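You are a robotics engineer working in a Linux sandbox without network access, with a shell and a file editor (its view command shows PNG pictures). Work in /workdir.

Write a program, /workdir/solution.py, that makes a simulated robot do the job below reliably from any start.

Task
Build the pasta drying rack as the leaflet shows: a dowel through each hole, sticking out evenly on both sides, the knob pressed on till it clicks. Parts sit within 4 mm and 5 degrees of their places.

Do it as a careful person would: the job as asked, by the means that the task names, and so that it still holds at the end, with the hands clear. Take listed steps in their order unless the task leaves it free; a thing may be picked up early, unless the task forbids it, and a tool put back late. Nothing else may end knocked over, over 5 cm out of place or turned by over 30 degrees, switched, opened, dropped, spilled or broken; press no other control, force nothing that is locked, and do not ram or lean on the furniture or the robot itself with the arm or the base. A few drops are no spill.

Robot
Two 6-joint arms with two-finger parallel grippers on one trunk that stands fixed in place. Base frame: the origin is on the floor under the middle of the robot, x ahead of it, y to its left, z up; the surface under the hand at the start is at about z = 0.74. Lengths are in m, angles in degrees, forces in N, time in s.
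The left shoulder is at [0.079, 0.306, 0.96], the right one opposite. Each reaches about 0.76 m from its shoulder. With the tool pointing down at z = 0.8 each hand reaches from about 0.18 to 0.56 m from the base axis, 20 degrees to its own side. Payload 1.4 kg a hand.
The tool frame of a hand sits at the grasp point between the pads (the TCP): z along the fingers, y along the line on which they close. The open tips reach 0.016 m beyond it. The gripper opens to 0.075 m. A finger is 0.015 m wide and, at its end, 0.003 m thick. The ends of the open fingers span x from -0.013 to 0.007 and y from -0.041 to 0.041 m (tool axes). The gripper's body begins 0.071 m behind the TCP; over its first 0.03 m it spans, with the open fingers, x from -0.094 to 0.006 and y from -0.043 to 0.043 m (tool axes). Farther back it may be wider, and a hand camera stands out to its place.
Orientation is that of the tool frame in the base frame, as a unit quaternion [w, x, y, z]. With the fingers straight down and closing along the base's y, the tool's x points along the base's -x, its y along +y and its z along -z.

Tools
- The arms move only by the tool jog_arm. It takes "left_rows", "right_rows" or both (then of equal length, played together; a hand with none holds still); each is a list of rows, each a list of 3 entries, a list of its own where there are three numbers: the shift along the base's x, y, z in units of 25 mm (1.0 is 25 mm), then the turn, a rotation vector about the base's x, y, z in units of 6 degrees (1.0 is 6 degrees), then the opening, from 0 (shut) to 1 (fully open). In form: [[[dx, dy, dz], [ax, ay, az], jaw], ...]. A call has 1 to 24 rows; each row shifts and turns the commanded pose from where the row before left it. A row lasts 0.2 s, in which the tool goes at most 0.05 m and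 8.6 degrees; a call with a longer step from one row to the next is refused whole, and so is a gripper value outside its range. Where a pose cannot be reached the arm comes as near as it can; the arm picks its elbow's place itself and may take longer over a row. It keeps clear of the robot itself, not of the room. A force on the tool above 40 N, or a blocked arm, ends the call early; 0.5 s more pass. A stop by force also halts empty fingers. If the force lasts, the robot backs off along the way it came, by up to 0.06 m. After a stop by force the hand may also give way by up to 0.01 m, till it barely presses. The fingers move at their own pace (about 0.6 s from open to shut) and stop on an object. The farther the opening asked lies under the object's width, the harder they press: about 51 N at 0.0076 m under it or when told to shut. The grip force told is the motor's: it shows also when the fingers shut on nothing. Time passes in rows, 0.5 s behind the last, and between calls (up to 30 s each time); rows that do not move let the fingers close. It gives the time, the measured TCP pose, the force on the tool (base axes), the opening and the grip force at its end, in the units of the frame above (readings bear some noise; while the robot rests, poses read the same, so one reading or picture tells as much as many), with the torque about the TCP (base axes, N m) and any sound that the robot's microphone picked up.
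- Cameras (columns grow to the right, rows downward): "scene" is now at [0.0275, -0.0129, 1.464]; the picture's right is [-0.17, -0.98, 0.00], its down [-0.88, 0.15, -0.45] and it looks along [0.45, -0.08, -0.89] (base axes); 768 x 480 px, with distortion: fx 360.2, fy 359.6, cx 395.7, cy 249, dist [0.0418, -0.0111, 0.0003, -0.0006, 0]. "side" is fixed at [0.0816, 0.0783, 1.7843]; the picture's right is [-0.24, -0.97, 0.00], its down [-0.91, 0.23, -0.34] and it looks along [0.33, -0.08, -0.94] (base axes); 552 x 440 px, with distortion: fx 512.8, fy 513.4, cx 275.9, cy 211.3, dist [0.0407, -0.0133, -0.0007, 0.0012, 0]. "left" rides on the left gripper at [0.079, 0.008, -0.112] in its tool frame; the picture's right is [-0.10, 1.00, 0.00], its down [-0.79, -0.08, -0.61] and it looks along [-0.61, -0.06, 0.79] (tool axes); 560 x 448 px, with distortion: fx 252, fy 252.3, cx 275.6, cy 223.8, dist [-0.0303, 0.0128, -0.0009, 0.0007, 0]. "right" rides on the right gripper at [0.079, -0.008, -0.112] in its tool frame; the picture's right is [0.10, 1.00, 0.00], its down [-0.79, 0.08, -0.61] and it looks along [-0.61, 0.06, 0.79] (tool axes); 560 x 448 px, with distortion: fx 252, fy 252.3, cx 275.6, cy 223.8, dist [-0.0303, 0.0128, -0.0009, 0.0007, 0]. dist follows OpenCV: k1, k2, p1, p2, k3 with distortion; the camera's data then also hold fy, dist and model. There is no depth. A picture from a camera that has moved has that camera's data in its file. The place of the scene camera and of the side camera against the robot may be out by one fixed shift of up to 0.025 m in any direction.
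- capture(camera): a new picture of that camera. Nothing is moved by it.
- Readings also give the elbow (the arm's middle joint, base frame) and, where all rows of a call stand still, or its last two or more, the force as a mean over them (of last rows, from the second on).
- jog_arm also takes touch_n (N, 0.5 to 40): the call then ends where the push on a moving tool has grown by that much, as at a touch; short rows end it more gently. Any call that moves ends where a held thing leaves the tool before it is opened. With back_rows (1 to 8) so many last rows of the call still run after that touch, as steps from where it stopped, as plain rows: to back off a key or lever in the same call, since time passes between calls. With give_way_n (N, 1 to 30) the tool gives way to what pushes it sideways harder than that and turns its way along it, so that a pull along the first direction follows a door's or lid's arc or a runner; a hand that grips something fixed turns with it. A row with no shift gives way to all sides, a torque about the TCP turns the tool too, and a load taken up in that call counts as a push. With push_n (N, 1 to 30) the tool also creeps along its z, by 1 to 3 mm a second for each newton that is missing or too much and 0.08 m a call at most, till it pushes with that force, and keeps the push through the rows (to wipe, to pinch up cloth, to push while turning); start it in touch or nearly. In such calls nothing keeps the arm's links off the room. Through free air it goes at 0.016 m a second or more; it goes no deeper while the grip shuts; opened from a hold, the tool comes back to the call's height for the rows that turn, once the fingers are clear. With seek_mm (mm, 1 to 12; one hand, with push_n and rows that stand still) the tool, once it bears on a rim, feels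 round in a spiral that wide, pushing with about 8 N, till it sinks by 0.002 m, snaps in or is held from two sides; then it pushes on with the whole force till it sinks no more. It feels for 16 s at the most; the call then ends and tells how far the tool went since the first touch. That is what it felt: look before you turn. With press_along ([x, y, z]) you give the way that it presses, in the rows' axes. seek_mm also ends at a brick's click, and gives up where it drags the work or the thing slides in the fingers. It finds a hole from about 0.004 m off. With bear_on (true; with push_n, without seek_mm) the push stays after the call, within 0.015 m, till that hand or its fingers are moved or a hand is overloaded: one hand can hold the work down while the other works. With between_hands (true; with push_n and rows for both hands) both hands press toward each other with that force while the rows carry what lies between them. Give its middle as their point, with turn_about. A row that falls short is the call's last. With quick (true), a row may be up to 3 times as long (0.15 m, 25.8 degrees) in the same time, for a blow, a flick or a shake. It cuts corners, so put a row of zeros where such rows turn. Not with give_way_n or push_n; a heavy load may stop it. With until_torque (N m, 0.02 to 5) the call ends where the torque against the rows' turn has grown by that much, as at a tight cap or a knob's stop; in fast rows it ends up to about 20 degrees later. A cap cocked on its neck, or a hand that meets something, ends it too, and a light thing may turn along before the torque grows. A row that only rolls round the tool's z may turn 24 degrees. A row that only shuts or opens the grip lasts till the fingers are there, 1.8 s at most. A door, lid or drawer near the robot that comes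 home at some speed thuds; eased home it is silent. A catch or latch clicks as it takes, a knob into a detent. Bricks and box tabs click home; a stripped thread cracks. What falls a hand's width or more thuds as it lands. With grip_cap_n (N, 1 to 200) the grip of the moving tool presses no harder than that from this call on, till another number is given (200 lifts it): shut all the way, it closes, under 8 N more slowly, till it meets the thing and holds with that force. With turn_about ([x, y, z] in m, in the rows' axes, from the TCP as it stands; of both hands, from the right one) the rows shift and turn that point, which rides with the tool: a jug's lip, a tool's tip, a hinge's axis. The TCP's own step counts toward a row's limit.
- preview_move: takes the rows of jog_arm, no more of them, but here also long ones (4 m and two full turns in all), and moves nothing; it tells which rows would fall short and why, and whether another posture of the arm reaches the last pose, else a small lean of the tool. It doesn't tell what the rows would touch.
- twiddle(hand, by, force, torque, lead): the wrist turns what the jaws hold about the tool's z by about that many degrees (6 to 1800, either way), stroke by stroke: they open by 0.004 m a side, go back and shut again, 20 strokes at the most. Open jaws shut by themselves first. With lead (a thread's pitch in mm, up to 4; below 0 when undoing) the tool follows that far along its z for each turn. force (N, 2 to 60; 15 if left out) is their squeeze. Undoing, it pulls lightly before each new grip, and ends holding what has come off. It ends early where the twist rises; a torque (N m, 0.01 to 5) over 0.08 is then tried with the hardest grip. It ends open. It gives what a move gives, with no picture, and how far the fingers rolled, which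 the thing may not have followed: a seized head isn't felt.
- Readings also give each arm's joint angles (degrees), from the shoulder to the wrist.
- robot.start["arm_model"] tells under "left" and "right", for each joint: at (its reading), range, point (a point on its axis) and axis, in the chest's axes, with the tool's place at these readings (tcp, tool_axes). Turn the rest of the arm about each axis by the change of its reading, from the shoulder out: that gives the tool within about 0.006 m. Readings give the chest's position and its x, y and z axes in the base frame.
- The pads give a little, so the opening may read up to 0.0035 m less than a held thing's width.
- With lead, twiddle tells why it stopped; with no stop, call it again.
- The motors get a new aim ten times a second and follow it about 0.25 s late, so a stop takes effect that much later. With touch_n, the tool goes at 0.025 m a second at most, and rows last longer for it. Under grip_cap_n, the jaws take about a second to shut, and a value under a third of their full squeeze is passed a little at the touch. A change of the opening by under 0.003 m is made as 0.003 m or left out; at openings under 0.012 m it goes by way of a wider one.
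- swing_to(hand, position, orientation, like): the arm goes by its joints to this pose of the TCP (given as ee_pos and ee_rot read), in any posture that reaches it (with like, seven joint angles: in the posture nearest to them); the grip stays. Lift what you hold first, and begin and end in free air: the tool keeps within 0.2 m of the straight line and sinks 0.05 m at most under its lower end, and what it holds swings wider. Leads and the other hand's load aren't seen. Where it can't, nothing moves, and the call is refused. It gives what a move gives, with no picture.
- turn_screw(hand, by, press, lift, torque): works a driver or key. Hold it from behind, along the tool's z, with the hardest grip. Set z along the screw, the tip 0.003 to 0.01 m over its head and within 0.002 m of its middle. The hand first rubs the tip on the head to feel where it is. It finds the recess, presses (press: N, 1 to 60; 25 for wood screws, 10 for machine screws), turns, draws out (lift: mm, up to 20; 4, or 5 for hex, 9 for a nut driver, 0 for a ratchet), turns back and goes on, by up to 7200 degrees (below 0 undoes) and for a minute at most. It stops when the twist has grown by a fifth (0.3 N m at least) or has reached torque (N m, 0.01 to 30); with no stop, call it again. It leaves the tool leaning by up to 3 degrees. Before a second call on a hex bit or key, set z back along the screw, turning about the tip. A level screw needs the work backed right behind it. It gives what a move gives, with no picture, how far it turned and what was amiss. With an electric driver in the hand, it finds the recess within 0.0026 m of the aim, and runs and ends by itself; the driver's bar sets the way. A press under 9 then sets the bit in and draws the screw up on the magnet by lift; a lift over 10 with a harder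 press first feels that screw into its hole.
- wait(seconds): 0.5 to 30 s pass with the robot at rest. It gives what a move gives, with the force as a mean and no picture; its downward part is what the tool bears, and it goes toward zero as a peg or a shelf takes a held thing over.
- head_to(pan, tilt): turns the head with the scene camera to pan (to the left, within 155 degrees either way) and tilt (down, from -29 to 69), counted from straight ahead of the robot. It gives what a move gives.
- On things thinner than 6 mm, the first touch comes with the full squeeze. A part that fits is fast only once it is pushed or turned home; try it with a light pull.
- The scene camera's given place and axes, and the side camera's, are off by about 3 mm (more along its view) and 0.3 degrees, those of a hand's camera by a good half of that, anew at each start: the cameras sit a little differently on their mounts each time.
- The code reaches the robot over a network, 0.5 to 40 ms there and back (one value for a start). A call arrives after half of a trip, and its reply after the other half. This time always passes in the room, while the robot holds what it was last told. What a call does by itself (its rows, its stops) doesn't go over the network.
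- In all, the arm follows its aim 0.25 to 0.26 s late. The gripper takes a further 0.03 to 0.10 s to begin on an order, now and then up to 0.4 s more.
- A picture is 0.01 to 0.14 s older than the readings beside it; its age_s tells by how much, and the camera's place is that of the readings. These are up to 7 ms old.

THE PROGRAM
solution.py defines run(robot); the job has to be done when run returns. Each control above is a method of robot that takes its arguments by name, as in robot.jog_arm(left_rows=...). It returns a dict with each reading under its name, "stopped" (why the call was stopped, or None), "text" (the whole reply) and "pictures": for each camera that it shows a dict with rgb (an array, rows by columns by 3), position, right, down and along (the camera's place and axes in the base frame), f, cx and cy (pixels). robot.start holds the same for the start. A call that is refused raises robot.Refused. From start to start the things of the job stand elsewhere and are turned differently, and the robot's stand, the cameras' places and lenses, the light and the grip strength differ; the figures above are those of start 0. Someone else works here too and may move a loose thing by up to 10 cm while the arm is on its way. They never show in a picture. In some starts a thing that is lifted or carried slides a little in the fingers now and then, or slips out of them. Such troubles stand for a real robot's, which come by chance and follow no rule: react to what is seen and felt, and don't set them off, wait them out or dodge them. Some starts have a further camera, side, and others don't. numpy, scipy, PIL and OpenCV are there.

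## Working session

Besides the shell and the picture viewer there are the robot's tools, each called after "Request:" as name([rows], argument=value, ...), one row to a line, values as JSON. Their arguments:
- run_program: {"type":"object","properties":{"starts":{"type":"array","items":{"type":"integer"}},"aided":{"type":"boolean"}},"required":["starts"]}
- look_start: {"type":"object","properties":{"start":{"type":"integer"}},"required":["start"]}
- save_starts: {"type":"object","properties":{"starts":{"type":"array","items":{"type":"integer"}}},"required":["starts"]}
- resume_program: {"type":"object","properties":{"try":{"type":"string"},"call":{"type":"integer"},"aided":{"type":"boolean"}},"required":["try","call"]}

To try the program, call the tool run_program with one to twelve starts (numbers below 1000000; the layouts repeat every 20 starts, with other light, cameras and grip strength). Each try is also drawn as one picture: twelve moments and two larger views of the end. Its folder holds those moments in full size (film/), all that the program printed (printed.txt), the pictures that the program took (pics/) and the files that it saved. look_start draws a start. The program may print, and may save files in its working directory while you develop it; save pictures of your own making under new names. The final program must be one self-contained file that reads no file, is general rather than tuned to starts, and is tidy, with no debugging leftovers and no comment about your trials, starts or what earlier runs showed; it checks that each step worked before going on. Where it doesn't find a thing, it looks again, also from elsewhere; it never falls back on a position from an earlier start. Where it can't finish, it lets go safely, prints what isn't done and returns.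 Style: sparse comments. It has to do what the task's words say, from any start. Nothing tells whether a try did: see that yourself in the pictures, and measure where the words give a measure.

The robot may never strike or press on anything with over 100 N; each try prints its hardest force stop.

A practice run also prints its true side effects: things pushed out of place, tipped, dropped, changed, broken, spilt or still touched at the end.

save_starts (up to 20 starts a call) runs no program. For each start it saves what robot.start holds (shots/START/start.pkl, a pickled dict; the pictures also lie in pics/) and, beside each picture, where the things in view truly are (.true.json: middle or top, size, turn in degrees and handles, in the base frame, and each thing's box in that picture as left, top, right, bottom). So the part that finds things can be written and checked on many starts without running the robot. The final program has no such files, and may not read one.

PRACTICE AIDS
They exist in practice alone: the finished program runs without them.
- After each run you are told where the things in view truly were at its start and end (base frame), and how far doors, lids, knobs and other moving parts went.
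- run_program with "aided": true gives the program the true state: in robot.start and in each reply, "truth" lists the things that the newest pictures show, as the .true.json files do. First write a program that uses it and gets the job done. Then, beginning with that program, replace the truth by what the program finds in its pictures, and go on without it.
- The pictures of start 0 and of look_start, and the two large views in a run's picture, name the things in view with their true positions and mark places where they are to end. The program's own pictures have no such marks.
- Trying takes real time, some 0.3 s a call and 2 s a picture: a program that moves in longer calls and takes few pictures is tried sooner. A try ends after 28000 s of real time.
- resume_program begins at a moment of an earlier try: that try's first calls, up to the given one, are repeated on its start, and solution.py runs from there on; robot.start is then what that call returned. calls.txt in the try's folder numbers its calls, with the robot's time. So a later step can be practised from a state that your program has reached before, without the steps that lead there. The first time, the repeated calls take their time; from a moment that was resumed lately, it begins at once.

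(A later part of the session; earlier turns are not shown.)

Request:
run_program(starts=[8], aided=true)

```text
start 8: the program ran to its end; ended at 32 s after 29 calls; force stops 0; side effects: none; picture: runs/004_start8/film.png
truly, at the start (base frame, m): rack foot middle [0.44, -0.035, 0.755], turned -89.0 degrees; rack post middle [0.39, 0.114, 0.754], turned -88.0 degrees; long dowel middle [0.384, 0.305, 0.757], turned 6.0 degrees; long dowel middle [0.388, 0.265, 0.757], turned 6.0 degrees; long dowel middle [0.422, -0.185, 0.757], turned -2.0 degrees; long dowel middle [0.421, -0.225, 0.757], turned -2.0 degrees; long dowel middle [0.392, 0.225, 0.757], turned 6.0 degrees; long dowel middle [0.396, 0.187, 0.757], turned 6.0 degrees; long dowel middle [0.42, -0.265, 0.757], turned -2.0 degrees; long dowel middle [0.418, -0.304, 0.757], turned -2.0 degrees; red knob middle [0.336, -0.035, 0.756], turned 110.0 degrees; dowel rest middle [0.42, -0.244, 0.748], turned -92.0 degrees; dowel rest middle [0.39, 0.246, 0.748], turned -84.0 degrees; leaflet middle [0.679, -0.017, 0.873], turned -89.0 degrees; long peppermint stick middle [0.515, 0.396, 0.758], turned -90.0 degrees; short peppermint stick middle [0.32, 0.512, 0.769], turned -90.0 degrees
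truly, at the end (base frame, m): rack foot middle [0.44, -0.035, 0.755], turned -89.0 degrees; rack post middle [0.39, 0.114, 0.754], turned -88.0 degrees; long dowel middle [0.384, 0.305, 0.757], turned 6.0 degrees; long dowel middle [0.388, 0.265, 0.757], turned 6.0 degrees; long dowel middle [0.422, -0.185, 0.757], turned -2.0 degrees; long dowel middle [0.421, -0.225, 0.757], turned -2.0 degrees; long dowel middle [0.392, 0.225, 0.757], turned 6.0 degrees; long dowel middle [0.396, 0.187, 0.757], turned 6.0 degrees; long dowel middle [0.42, -0.265, 0.757], turned -2.0 degrees; long dowel middle [0.418, -0.304, 0.757], turned -2.0 degrees; red knob middle [0.336, -0.035, 0.756], turned 110.0 degrees; leaflet middle [0.679, -0.017, 0.873], turned -89.0 degrees; short peppermint stick middle [0.32, 0.512, 0.769], turned -90.0 degrees; dowel rest middle [0.42, -0.244, 0.748], turned -92.0 degrees; dowel rest middle [0.39, 0.246, 0.748], turned -84.0 degrees; short peppermint stick middle [0.37, 0.512, 0.769], turned -90.0 degrees
 [3.6, -1.5, -1.3] real 0.65
shot post ['stopped', 'text', 'taken', 'truth', 'pictures'] 0.42
left goal [0.55  0.114 0.8  ] err mm [-37.7   1.    0.1] deg [0.  0.1 0.2] None 11.4 [] [20.4, 79.9, 0.0, 16.2, 84.1, 90.0, 20.6] [-1.3, 1.2, -0.1] real 0.92
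shot post ['stopped', 'text', 'taken', 'truth', 'pictures'] 0.7
taken
left hand would fall short: row 1 (row 1: the arm can't take that pose from this posture; short by 0.25 m and 0.0 degrees; no clear posture reaches the last pose from here)
left goal [0.44  0.094 0.82 ] err mm [-39.1   0.3   3. ] deg [ 0.3  0.4 -0.3] None 14.7 [] [25.0, 33.0, 0.0, 98.7, 48.8, 90.1, 104.7] [4.4, -2.4, -2.0] real 1.39
shot postside ['stopped', 'text', 'taken', 'truth', 'pictures'] 0.5
left goal [0.31  0.094 0.8  ] err mm [-39.1  -0.8   4.9] deg [ 0.1  0.4 -0.3] None 16.6 [] [36.7, 15.0, 0.0, 131.1, 34.3, 89.9, 116.4] [3.2, -1.7, -2.0] real 0.84
shot postside ['stopped', 'text', 'taken', 'truth', 'pictures'] 0.66
left goal [0.3  0.35 0.95] err mm [-36.6  -0.7   3.5] deg [ 0.1 -0.2  0.1] None 20.0 [] [-11.3, -4.2, 0.0, 114.6, 69.3, 90.0, -11.2] [1.3, -0.7, 0.5] real 1.43
shot free ['stopped', 'text', 'taken', 'truth', 'pictures'] 0.69
right goal [ 0.48  -0.035  0.9  ] err mm [-23.1 -45.9  12.4] deg [ 0.5 -0.1  0.1] None 23.3 [] [26.3, 58.3, 0.0, 33.1, 88.3, 89.6, 26.2] [-7.5, -2.8, -1.8] real 1.53
shot foot ['stopped', 'text', 'taken', 'truth', 'pictures'] 0.49
right goal [ 0.49  -0.035  0.8  ] err mm [-24.1 -45.5  12.6] deg [ 0.3  0.1 -0.5] None 25.0 [] [25.8, 60.9, 0.0, 51.1, 68.0, 89.6, 26.3] [-3.9, -1.3, 0.7] real 0.78
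shot foot ['stopped', 'text', 'taken', 'truth', 'pictures'] 0.67
right goal [ 0.356 -0.035  0.81 ] err mm [-25.7 -46.7  10.7] deg [0.2 0.5 0.1] None 26.9 [] [34.6, 32.8, 0.0, 99.8, 47.8, 89.5, 34.5] [6.3, 2.5, -1.4] real 0.82
shot knob ['stopped', 'text', 'taken', 'truth', 'pictures'] 0.44
right goal [ 0.52  -0.035  0.9  ] err mm [-50.7 -46.3  -4.9] deg [ 0.3 -0.6 -0.3] None 28.7 [] [25.7, 62.5, 0.0, 28.9, 88.0, 90.0, 26.1] [-9.3, -3.7, -1.2] real 0.74
right goal [ 0.52  -0.035  0.9  ] err mm [-52.9 -46.7  -5.6] deg [0.6 0.  0.1] None 30.8 [] [33.0, 22.5, 0.0, 103.1, 19.1, 110.1, 26.7] [4.3, 2.8, -1.2] real 0.88
shot leaflet ['stopped', 'text', 'taken', 'truth', 'pictures'] 0.77
right goal [ 0.52  -0.035  0.95 ] err mm [-51.6 -45.1  -7.5] deg [ 0.7 -0.3  0.1] None 32.1 [] [33.1, 19.6, 0.0, 95.8, 28.8, 110.1, 26.6] [-0.1, -0.6, -1.9] real 0.56
shot leaflet ['stopped', 'text', 'taken', 'truth', 'pictures'] 0.5
```

```bash
cd /workdir; grep -E "goal|allow" runs/004_start8/printed.txt | head -9 | cut -c1-220; ls runs/004_start8/pics runs/004_start8; python3 - <<'E'
from PIL import Image
import glob
fs=sorted(glob.glob('runs/004_start8/pics/*.png'))
fs=[f for f in fs if '/000_' not in f and 'scene' not in f]
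W=Image.new('RGB',(560*4,448*3))
for k,f in enumerate(fs): W.paste(Image.open(f),((k%4)*560,(k//4)*448))
W.save('v/a.png')
E
```

```text
right goal [ 0.3  -0.42  1.  ] err mm [-0.1 -1.7 -0.6] deg [-0.3  0.  -0.3] None 2.8 [] [-23.1, 8.0, 0.0, 91.6, 80.3, 90.3, -22.9] [0.4, 0.4, -1.1] real 1.19
right joints allow a turn about the tool's z of: [150.0, -90.0]
left goal [0.49  0.114 0.9  ] err mm [-5.1 -3.7  4.2] deg [-1.  -2.4  0.2] None 4.7 [] [22.0, 59.7, 0.0, 31.9, 85.7, 90.0, 22.2] [-8.2, 2.5, -2.6] real 0.83
left goal [0.49  0.114 0.82 ] err mm [-14.6  -0.4   7.4] deg [0.  0.  0.1] None 6.2 [] [22.1, 58.5, 0.0, 52.1, 69.4, 90.0, 22.2] [-1.3, 0.1, 1.8] real 0.67
left goal [0.41  0.114 0.8  ] err mm [-15.5   1.7   4.1] deg [ 0.1  0.5 -0.5] None 7.7 [] [26.0, 42.1, 0.0, 88.0, 50.4, 89.9, 25.6] [4.4, -2.5, -2.0] real 0.65
left goal [0.33  0.114 0.8  ] err mm [-15.9   1.7   2.2] deg [ 0.   0.5 -0.5] None 9.2 [] [31.7, 29.1, 0.0, 110.7, 40.6, 89.8, 31.3] [3.6, -1.5, -1.3] real 0.65
left goal [0.55  0.114 0.8  ] err mm [-37.7   1.    0.1] deg [0.  0.1 0.2] None 11.4 [] [20.4, 79.9, 0.0, 16.2, 84.1, 90.0, 20.6] [-1.3, 1.2, -0.1] real 0.92
left goal [0.44  0.094 0.82 ] err mm [-39.1   0.3   3. ] deg [ 0.3  0.4 -0.3] None 14.7 [] [25.0, 33.0, 0.0, 98.7, 48.8, 90.1, 104.7] [4.4, -2.4, -2.0] real 1.39
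left goal [0.31  0.094 0.8  ] err mm [-39.1  -0.8   4.9] deg [ 0.1  0.4 -0.3] None 16.6 [] [36.7, 15.0, 0.0, 131.1, 34.3, 89.9, 116.4] [3.2, -1.7, -2.0] real 0.84
runs/004_start8:
calls.txt
film
film.png
log.pkl
pics
printed.txt
solution.py

runs/004_start8/pics:
000_left.json
000_left.png
000_right.json
000_right.png
000_scene.json
000_scene.png
000_side.json
000_side.png
003_left.json
003_left.png
006_left.json
006_left.png
008_left.json
008_left.png
010_left.json
010_left.png
013_left.json
013_left.png
016_left.json
016_left.png
019_left.json
019_left.png
021_scene.json
021_scene.png
023_right.json
023_right.png
026_right.json
026_right.png
028_right.json
028_right.png
032_right.json
032_right.png
034_right.json
034_right.png
```

View /workdir/v/a.png

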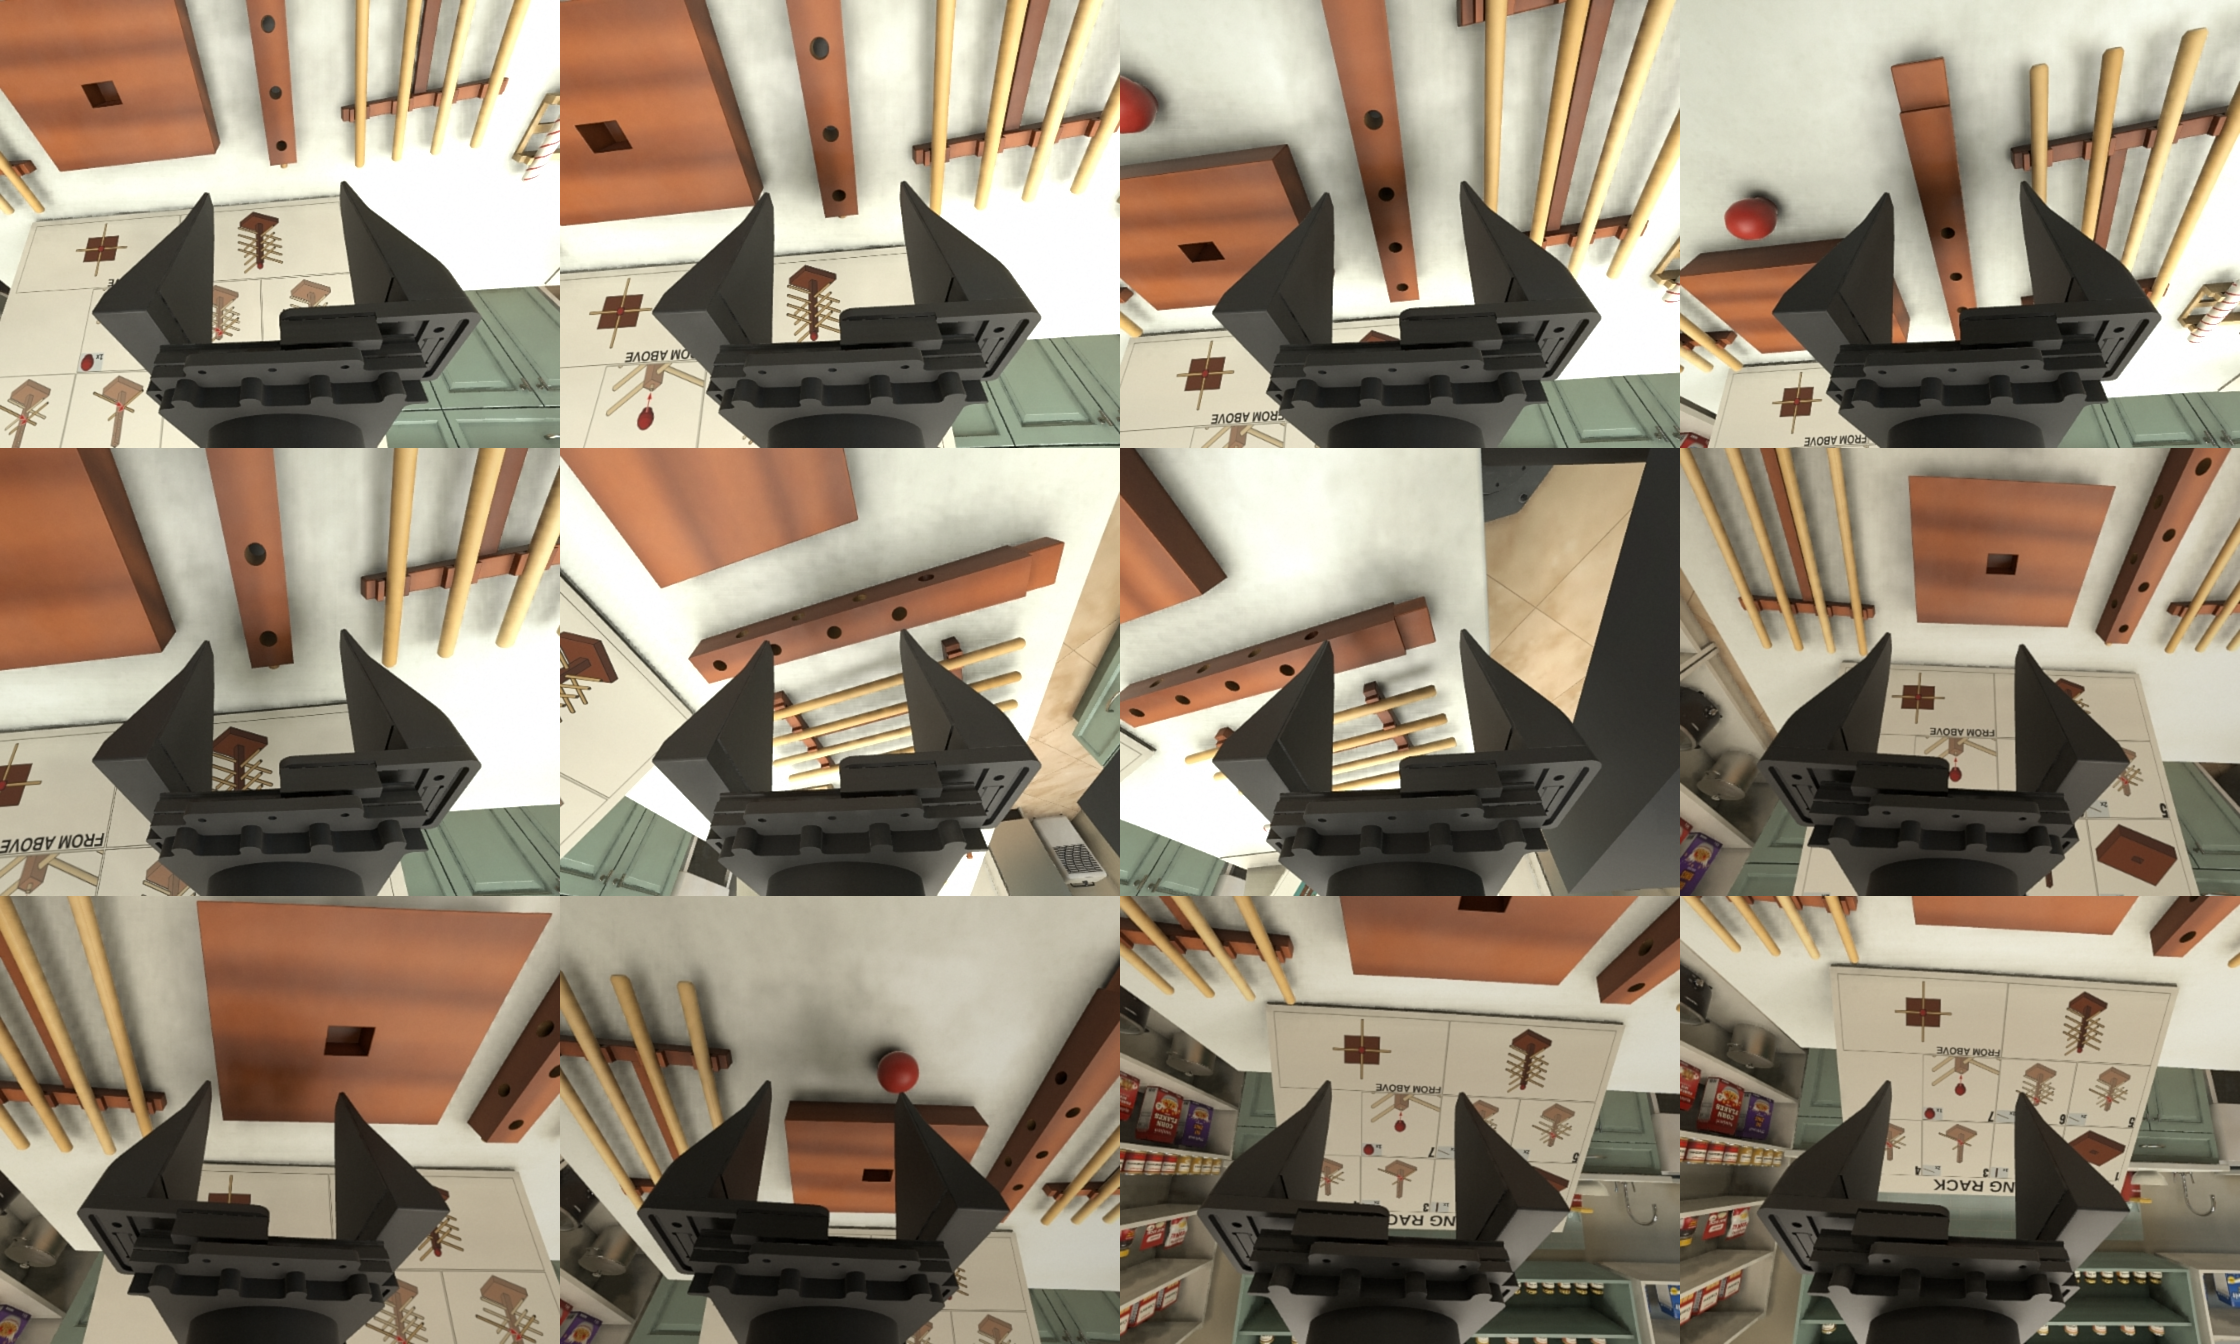

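```bash
cd /workdir; python3 - <<'E'
from PIL import Image
P='runs/004_start8/pics/'
W=Image.new('RGB',(1800,1300))
W.paste(Image.open(P+'013_left.png').crop((210,80,330,240)).resize((600,800),Image.BICUBIC),(0,0))
W.paste(Image.open(P+'016_left.png').crop((120,80,520,250)).resize((1200,510),Image.BICUBIC),(600,0))
W.paste(Image.open(P+'019_left.png').crop((230,130,330,220)).resize((600,540),Image.BICUBIC),(600,510))
W.paste(Image.open(P+'026_right.png').crop((300,110,400,180)).resize((600,420),Image.BICUBIC),(1200,510))
W.paste(Image.open(P+'010_left.png').crop((190,40,310,140)).resize((600,500),Image.BICUBIC),(0,800))
W.paste(Image.open(P+'028_right.png').crop((290,145,390,205)).resize((600,360),Image.BICUBIC),(1200,930))
W.save('v/a.png')
E
```

```text
(no output)
```

View /workdir/v/a.png

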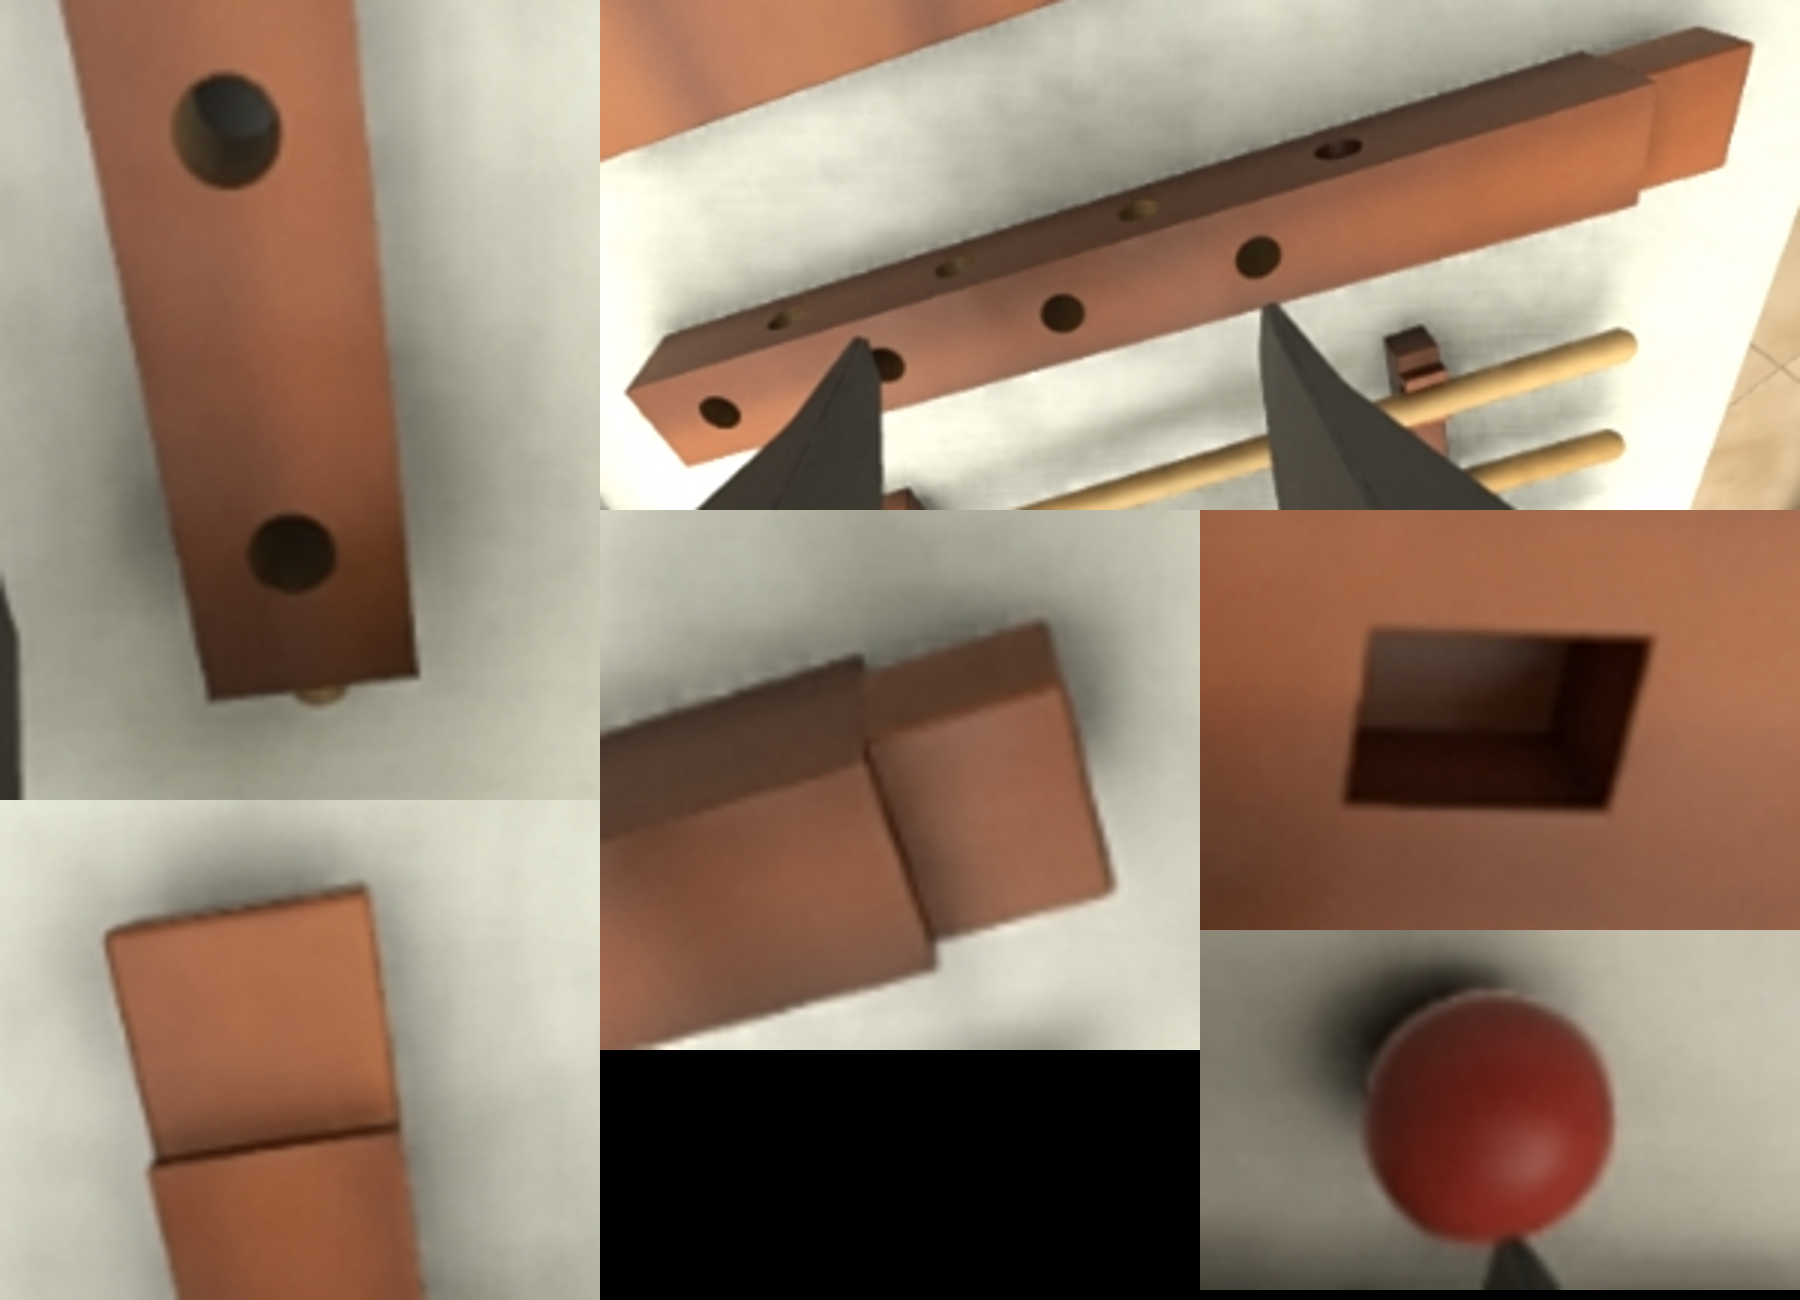

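```bash
cd /workdir; cat > dev/geo0.py <<'E'
import numpy as np, pickle, cv2
from scipy.spatial.transform import Rotation as Rot
from scipy.optimize import least_squares
from scipy.ndimage import map_coordinates
L=pickle.load(open('runs/004_start8/log.pkl','rb'))
shots=[(t,c,r['pictures'][c]) for t,c,r in L if t!='move']
def rv(w): return Rot.from_rotvec(w).as_matrix()
def rz(a): return Rot.from_euler('z',a,degrees=True).as_matrix()
def camR(p):
    u,_,vt=np.linalg.svd(np.c_[p['right'],p['down'],p['along']]); return u@vt
def proj(p,R,t,X):
    c=(X-t)@R; z=np.maximum(c[:,2],1e-3); x=c[:,0]/z; y=c[:,1]/z; k1,k2,p1,p2,_=p['dist']; r2=np.minimum(x*x+y*y,3); s=1+k1*r2+k2*r2*r2
    return np.c_[p['f']*(x*s+2*p1*x*y+p2*(r2+2*x*x))+p['cx'], p['fy']*(y*s+p1*(r2+2*y*y)+2*p2*x*y)+p['cy']]
def seg(a,b,n1,n2,n,lab):
    a=np.array(a,float);b=np.array(b,float); s=((np.arange(n)+.5)/n*.9+.05)[:,None]
    return a+(b-a)*s, np.tile((b-a)/np.linalg.norm(b-a+1e-12),(n,1)), np.tile(n1,(n,1)), np.tile(n2,(n,1)), np.full(n,lab)
def circ(c,u,v,r,lab,n=20):
    a=np.arange(n)[:,None]*2*np.pi/n; u=np.array(u,float);v=np.array(v,float); N=np.tile(np.cross(u,v),(n,1))
    return c+r*(np.cos(a)*u+np.sin(a)*v), -np.sin(a)*u+np.cos(a)*v, N,N, np.full(n,lab)
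X,Y,Z=np.eye(3)
names=['tl','tt','tw','top','a0','a1','a2','a3','b0','b1','b2','b3','hr','ml','mw','pw']
G0=np.array([.024,.010,.014,.274,.12,.165,.21,.255,.10,.145,.19,.235,.0056,.0145,.0105,.014])
def model(g,pp,fp):
    tl,tt,tw,top=g[:4]; w=g[15]; E=[]
    # post: z along, x = up when lying
    E+=[seg([w,s*w,tl],[w,s*w,top],X,s*Y,40,0) for s in (1,-1)]
    E+=[seg([-w,s*w,tl],[-w,s*w,top],s*Y,s*Y,20,1) for s in (1,-1)]
    E+=[seg([w,-w,top],[w,w,top],X,Z,8,0),seg([w,-w,tl],[w,w,tl],X,X,8,0),seg([tt,-tw,0],[tt,tw,0],X,X,8,0)]
    E+=[seg([tt,s*tw,0],[tt,s*tw,tl*.8],X,X,6,0) for s in (1,-1)]
    E+=[seg([-tt,s*tw,0],[-tt,s*tw,tl*.8],s*Y,s*Y,6,1) for s in (1,-1)]
    E+=[seg([-w,s*w,top],[w,s*w,top],s*Y,s*Y,6,0) for s in (1,-1)]
    E+=[circ([w,0,z],Y,Z,g[12],2) for z in g[4:8]]
    E+=[circ([0,s*w,z],Z,s*X,g[12],2) for z in g[8:12] for s in (1,-1)]
    P=[np.concatenate(k) for k in zip(*E)]
    R=rz(pp[2])@np.array([[0,0,1],[0,-1,0],[1,0,0.]]); t=np.array([pp[0],pp[1],.754])-R@[0,0,.141]
    P=[P[0]@R.T+t]+[k@R.T for k in P[1:4]]+[P[4]]
    a,b,h=.085,.065,.03; E=[]
    for s in (1,-1):
        E+=[seg([-a,s*b,h],[a,s*b,h],Z,Z,30,0),seg([s*a,-b,h],[s*a,b,h],Z,Z,24,0)]
        E+=[seg([-a,s*b,0],[a,s*b,0],s*Y,s*Y,15,1),seg([s*a,-b,0],[s*a,b,0],s*X,s*X,12,1)]
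        E+=[seg([-g[13],s*g[14],h],[g[13],s*g[14],h],Z,Z,8,3),seg([s*g[13],-g[14],h],[s*g[13],g[14],h],Z,Z,6,3)]
    F=[np.concatenate(k) for k in zip(*E)]; R=rz(fp[2]); F=[F[0]@R.T+[fp[0],fp[1],.74]]+[k@R.T for k in F[1:4]]+[F[4]]
    return [np.concatenate(k) for k in zip(P,F)]
def grip_mask(rgb):
    f=cv2.GaussianBlur(rgb.astype(np.float32),(0,0),1); m=((f.max(2)<90)&(f.max(2)-f.min(2)<18)).astype(np.uint8); m[:178]=0
    m=cv2.morphologyEx(m,cv2.MORPH_OPEN,np.ones((3,3))); n,l=cv2.connectedComponents(m); m=(l==l[430,280]).astype(np.uint8)
    return cv2.dilate(m,np.ones((7,7)))>0
def measure(p,R,t,M,rng):
    P,T,N1,N2,lab=M; v=t-P; v/=np.linalg.norm(v,axis=1)[:,None]
    ok=(np.maximum((N1*v).sum(1),(N2*v).sum(1))>.15)&(((P-t)@R)[:,2]>.02)
    u=proj(p,R,t,P); d=proj(p,R,t,P+T*1e-4)-u; d/=np.linalg.norm(d,axis=1)[:,None]+1e-12; n=np.c_[-d[:,1],d[:,0]]
    H,W=p['rgb'].shape[:2]; ok&=(u[:,0]>3)&(u[:,0]<W-4)&(u[:,1]>3)&(u[:,1]<H-4)
    i=np.where(ok)[0]; i=i[~p['mask'][u[i,1].astype(int),u[i,0].astype(int)]]
    s=np.arange(-rng-1,rng+1.01,.25); q=u[i,None]+n[i,None]*s[None,:,None]
    pr=np.stack([map_coordinates(p['f32'][...,k],[q[...,1],q[...,0]],order=3,mode='nearest') for k in range(3)],-1)
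    g=np.linalg.norm(pr[:,4:]-pr[:,:-4],axis=2); s=s[2:-2]
    k=np.argmax((g*np.exp(-.5*(s/rng)**2))[:,1:-1],1)+1; r=np.arange(len(i))
    for _ in range(3): k=np.clip(k+(g[r,k+1]>g[r,k])*1-(g[r,k-1]>g[r,k])*1,1,len(s)-2)
    a,b,c=g[r,k-1],g[r,k],g[r,k+1]; off=s[k]+.25*np.clip(.5*(a-c)/(a-2*b+c-1e-9),-1,1)
    good=b>8
    return i[good],(u[i]+n[i]*off[:,None])[good],n[i][good]
pp=np.array([.39,.114,2.]); fp=np.array([.44,-.035,-89.])
use=[s for s in shots if s[0] in('post','postside','foot','knob')]
C=[]
for tag,c,p in use:
    p['f32']=cv2.GaussianBlur(p['rgb'].astype(np.float32),(0,0),.6); p['mask']=grip_mask(p['rgb']); R=camR(p); t=p['position']; M=model(G0,pp,fp)
    f=p['f32']; red=((f[...,0]>1.35*f[...,1])&(f[...,0]>40)).astype(np.uint8); ed=cv2.morphologyEx(red,cv2.MORPH_GRADIENT,np.ones((3,3)))
    D=np.minimum(cv2.distanceTransform(1-ed,cv2.DIST_L2,3),8); D[p['mask']]=4
    v=t-M[0]; vis=(np.maximum((M[2]*v).sum(1),(M[3]*v).sum(1))>0)&(((M[0]-t)@R)[:,2]>.03); P=M[0][vis][::2]; best=(1e9,)
    for a in np.arange(-6,6.1,.75):
      for b in np.arange(-6,6.1,.75):
        for cc in np.arange(-6,6.1,1.5):
            R2=R@rv(np.radians([a,b,cc])); u=proj(p,R2,t,P).round().astype(int); ok=(u[:,0]>=0)&(u[:,0]<560)&(u[:,1]>=0)&(u[:,1]<448)
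            sc=(D[u[ok,1],u[ok,0]]-4).sum()
            if sc<best[0]: best=(sc,R2)
    R2=best[1]; t2=t.copy()
    for rng in (10,8,6,4,3,2):
        i,m,n=measure(p,R2,t2,M,rng)
        fn=lambda x: ((proj(p,R2@rv(x[:3]),t2+x[3:],M[0][i])-m)*n).sum(1)
        x=least_squares(fn,np.zeros(6),loss='cauchy',f_scale=rng/4,x_scale=[1,1,1,.2,.2,.2]).x; R2=R2@rv(x[:3]); t2=t2+x[3:]
    C.append([R2,t2])
g=G0.copy()
for rng in (8,6,5,4,3,2,1.5):
    M=model(g,pp,fp); ms=[measure(p,*c,M,rng) for (_,_,p),c in zip(use,C)]
    def fn(x):
        M=model(g+np.r_[x[:15],0],pp+np.r_[x[15:17],x[17]*100],fp); out=[]
        for k,((_,_,p),c,(i,m,n)) in enumerate(zip(use,C,ms)):
            y=x[18+6*k:24+6*k]; out.append(((proj(p,c[0]@rv(y[:3]),c[1]+y[3:],M[0][i])-m)*n).sum(1)*np.where(M[4][i]==1,.3,1))
        return np.concatenate(out+[x[:18]*10])
    r=least_squares(fn,np.zeros(18+6*len(use)),loss='cauchy',f_scale=rng/4,x_scale='jac',max_nfev=12); x=r.x
    g=g+np.r_[x[:15],0]; pp=pp+np.r_[x[15:17],x[17]*100]
    for k,c in enumerate(C): y=x[18+6*k:24+6*k]; c[0]=c[0]@rv(y[:3]); c[1]=c[1]+y[3:]
    print(rng,np.median(abs(r.fun)))
print({k:round(v*1e3,2) for k,v in zip(names,g)},pp)
W=np.zeros((448*3,560*4,3),np.uint8); M=model(g,pp,fp)
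for k,((tag,c,p),(R,t)) in enumerate(zip(use,C)):
    print(tag,c,'dpos',np.round((t-p['position'])*1e3,1),'drot',np.round(Rot.from_matrix(R@camR(p).T).as_rotvec(degrees=True),2))
    im=p['rgb'].copy(); i,m,n=measure(p,R,t,M,1.5)
    for u in proj(p,R,t,M[0][i]): im[int(round(u[1])),int(round(u[0]))]=(0,255,0)
    W[k//4*448:k//4*448+448,k%4*560:k%4*560+560]=im
cv2.imwrite('v/a.png',W[...,::-1])
E
time python3 dev/geo0.py
```

```text
8 0.24431019700171858
6 0.11395067177894876
5 0.1054910373741911
4 0.09887837289574683
3 0.09312929147719547
2 0.08941407440182601
1.5 0.08699829948152096
{'tl': np.float64(22.46), 'tt': np.float64(8.87), 'tw': np.float64(13.76), 'top': np.float64(272.88), 'a0': np.float64(118.77), 'a1': np.float64(167.05), 'a2': np.float64(204.91), 'a3': np.float64(253.03), 'b0': np.float64(95.0), 'b1': np.float64(143.18), 'b2': np.float64(191.33), 'b3': np.float64(228.99), 'hr': np.float64(5.28), 'ml': np.float64(14.4), 'mw': np.float64(9.39), 'pw': np.float64(14.0)} [0.39023697 0.11458638 1.66351705]
post left dpos [ 4.9  0.9 -2. ] drot [1.06 1.33 0.07]
post left dpos [5.6 1.3 0.5] drot [0.92 1.06 0.11]
post left dpos [ 5.9  3.4 -0.6] drot [1.17 0.88 0.27]
post left dpos [ 6.3  4.7 -1.1] drot [1.29 0.7  0.18]
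post left dpos [-0.9  3.5 -5.7] drot [1.43 2.88 0.08]
postside left dpos [ 5.4  5.7 -4.2] drot [1.49 1.17 0.41]
postside left dpos [ 4.4  6.9 -5.2] drot [1.83 0.62 0.27]
foot right dpos [-2.   5.3 -0.7] drot [-0.03 -0.1  -2.44]
foot right dpos [-2.7  5.1 -0.4] drot [-0.2  -0.1  -2.48]
knob right dpos [-2.5  5.2 -1.2] drot [-0.33 -0.25 -2.67]
real	0m11.153s
user	0m16.798s
sys	0m0.152s
```

```bash
cd /workdir; sed -i 's/^G0=.*/G0=np.array([.0225,.009,.0138,.276,.119,.167,.215,.263,.095,.143,.191,.239,.0054,.0144,.0094,.014])/' dev/geo0.py; python3 dev/geo0.py | sed 's/np.float64//g'
```

```text
8 0.3462917557733144
6 0.29442284072575026
5 0.2651008580052634
4 0.223515445983113
3 0.1922604296786121
2 0.15906126733692422
1.5 0.1311792669417874
{'tl': (21.97), 'tt': (9.06), 'tw': (13.72), 'top': (272.62), 'a0': (118.44), 'a1': (166.97), 'a2': (214.71), 'a3': (262.67), 'b0': (94.27), 'b1': (142.37), 'b2': (191.26), 'b3': (238.94), 'hr': (5.19), 'ml': (14.41), 'mw': (9.4), 'pw': (14.0)} [0.39042899 0.11463596 1.57887783]
post left dpos [46.4  1.5  1.4] drot [ 1.25  8.61 -2.17]
post left dpos [5.3 1.4 0.3] drot [0.88 0.98 0.12]
post left dpos [ 6.2  3.7 -0.8] drot [1.11 0.9  0.2 ]
post left dpos [ 6.5  5.  -1.4] drot [1.22 0.69 0.12]
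post left dpos [16.3 -6.9  1.4] drot [ 6.07  6.23 -1.44]
postside left dpos [ 5.5  6.  -4.1] drot [1.42 1.22 0.34]
postside left dpos [-2.9 12.6 -8. ] drot [ 0.6  -1.62 -0.95]
foot right dpos [-1.7  5.3 -0.6] drot [-0.04 -0.04 -2.45]
foot right dpos [-2.6  5.1 -0.4] drot [-0.21 -0.09 -2.48]
knob right dpos [ -2.1   9.2 -11.1] drot [ 0.97 -1.67 -4.74]
```

View /workdir/v/a.png

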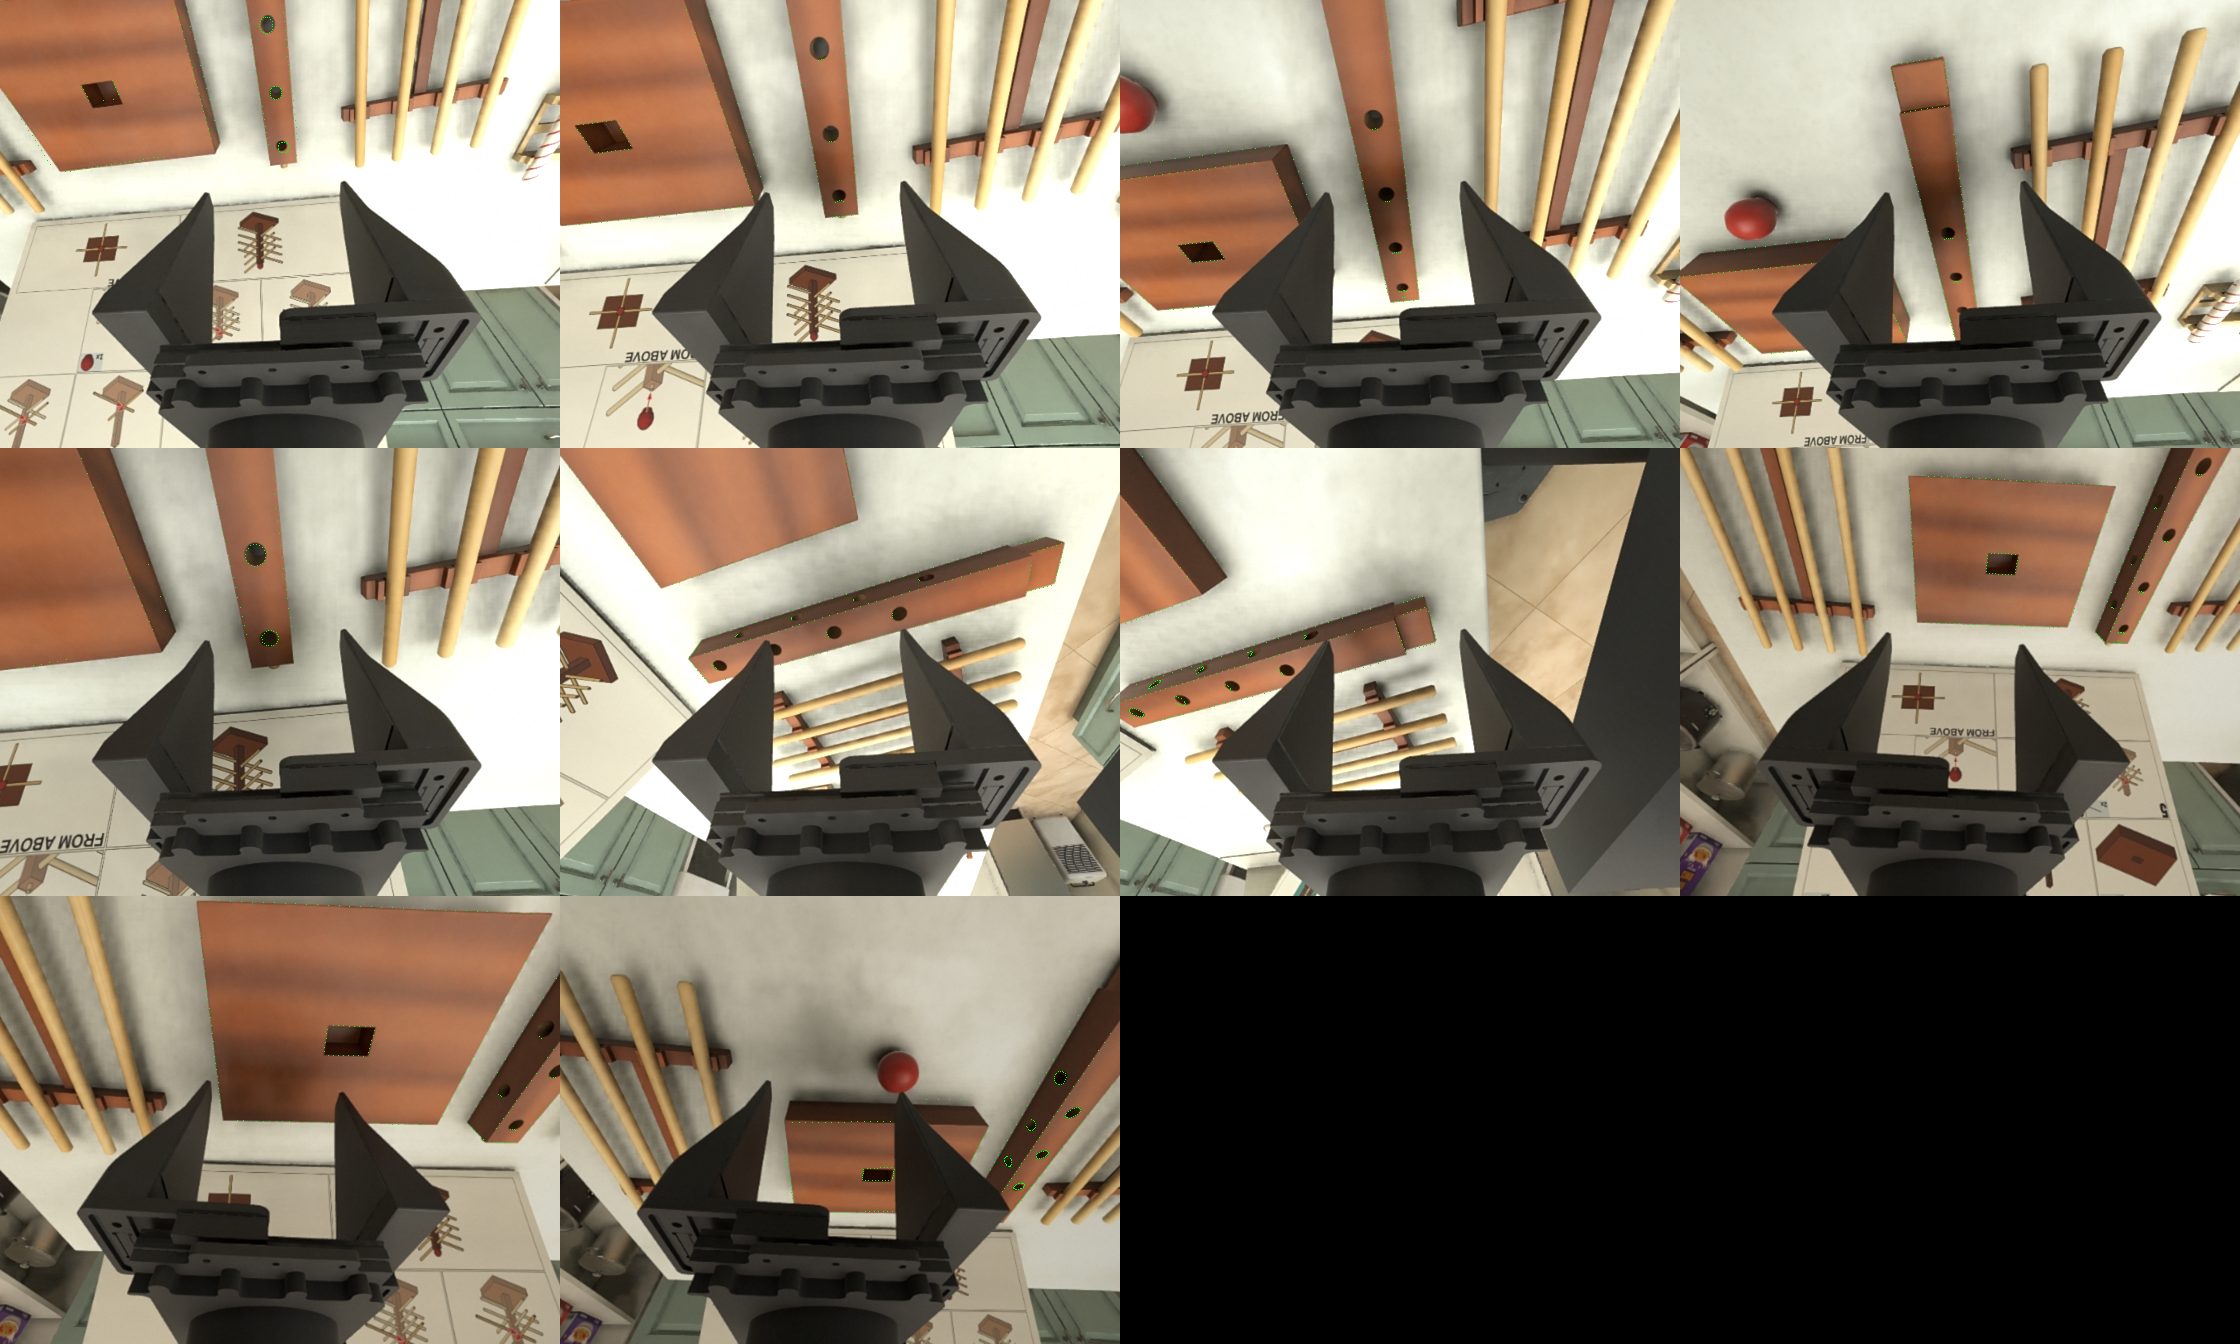

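```bash
cd /workdir; sed -i 's/^G0=.*/G0=np.array([.0225,.009,.0138,.273,.109,.157,.205,.253,.085,.133,.181,.229,.0054,.0144,.0094,.014])/' dev/geo0.py; python3 dev/geo0.py | sed 's/np.float64//g'
```

```text
8 0.11884253090486113
6 0.1071442650128427
5 0.1036505526661809
4 0.09935420836691716
3 0.09604010535624248
2 0.09391060905399602
1.5 0.0918449441885936
{'tl': (22.45), 'tt': (8.79), 'tw': (13.77), 'top': (272.82), 'a0': (108.64), 'a1': (156.83), 'a2': (204.9), 'a3': (252.98), 'b0': (84.55), 'b1': (132.71), 'b2': (180.83), 'b3': (228.95), 'hr': (5.29), 'ml': (14.4), 'mw': (9.38), 'pw': (14.0)} [0.39024111 0.11459412 1.64135794]
post left dpos [ 5.   1.1 -2.2] drot [1.02 1.33 0.07]
post left dpos [5.7 1.4 0.3] drot [0.87 1.07 0.09]
post left dpos [ 6.2  3.5 -0.6] drot [1.14 0.93 0.22]
post left dpos [ 6.4  4.7 -0.9] drot [1.31 0.72 0.16]
post left dpos [-1.   3.6 -5.8] drot [1.39 2.86 0.08]
postside left dpos [ 5.5  5.9 -4.2] drot [1.45 1.18 0.39]
postside left dpos [ 4.3  7.1 -5.2] drot [1.79 0.61 0.25]
foot right dpos [-1.8  5.3 -0.6] drot [-0.05 -0.08 -2.4 ]
foot right dpos [-2.6  5.1 -0.4] drot [-0.21 -0.1  -2.48]
knob right dpos [-2.6  5.2 -1.1] drot [-0.35 -0.24 -2.66]
```

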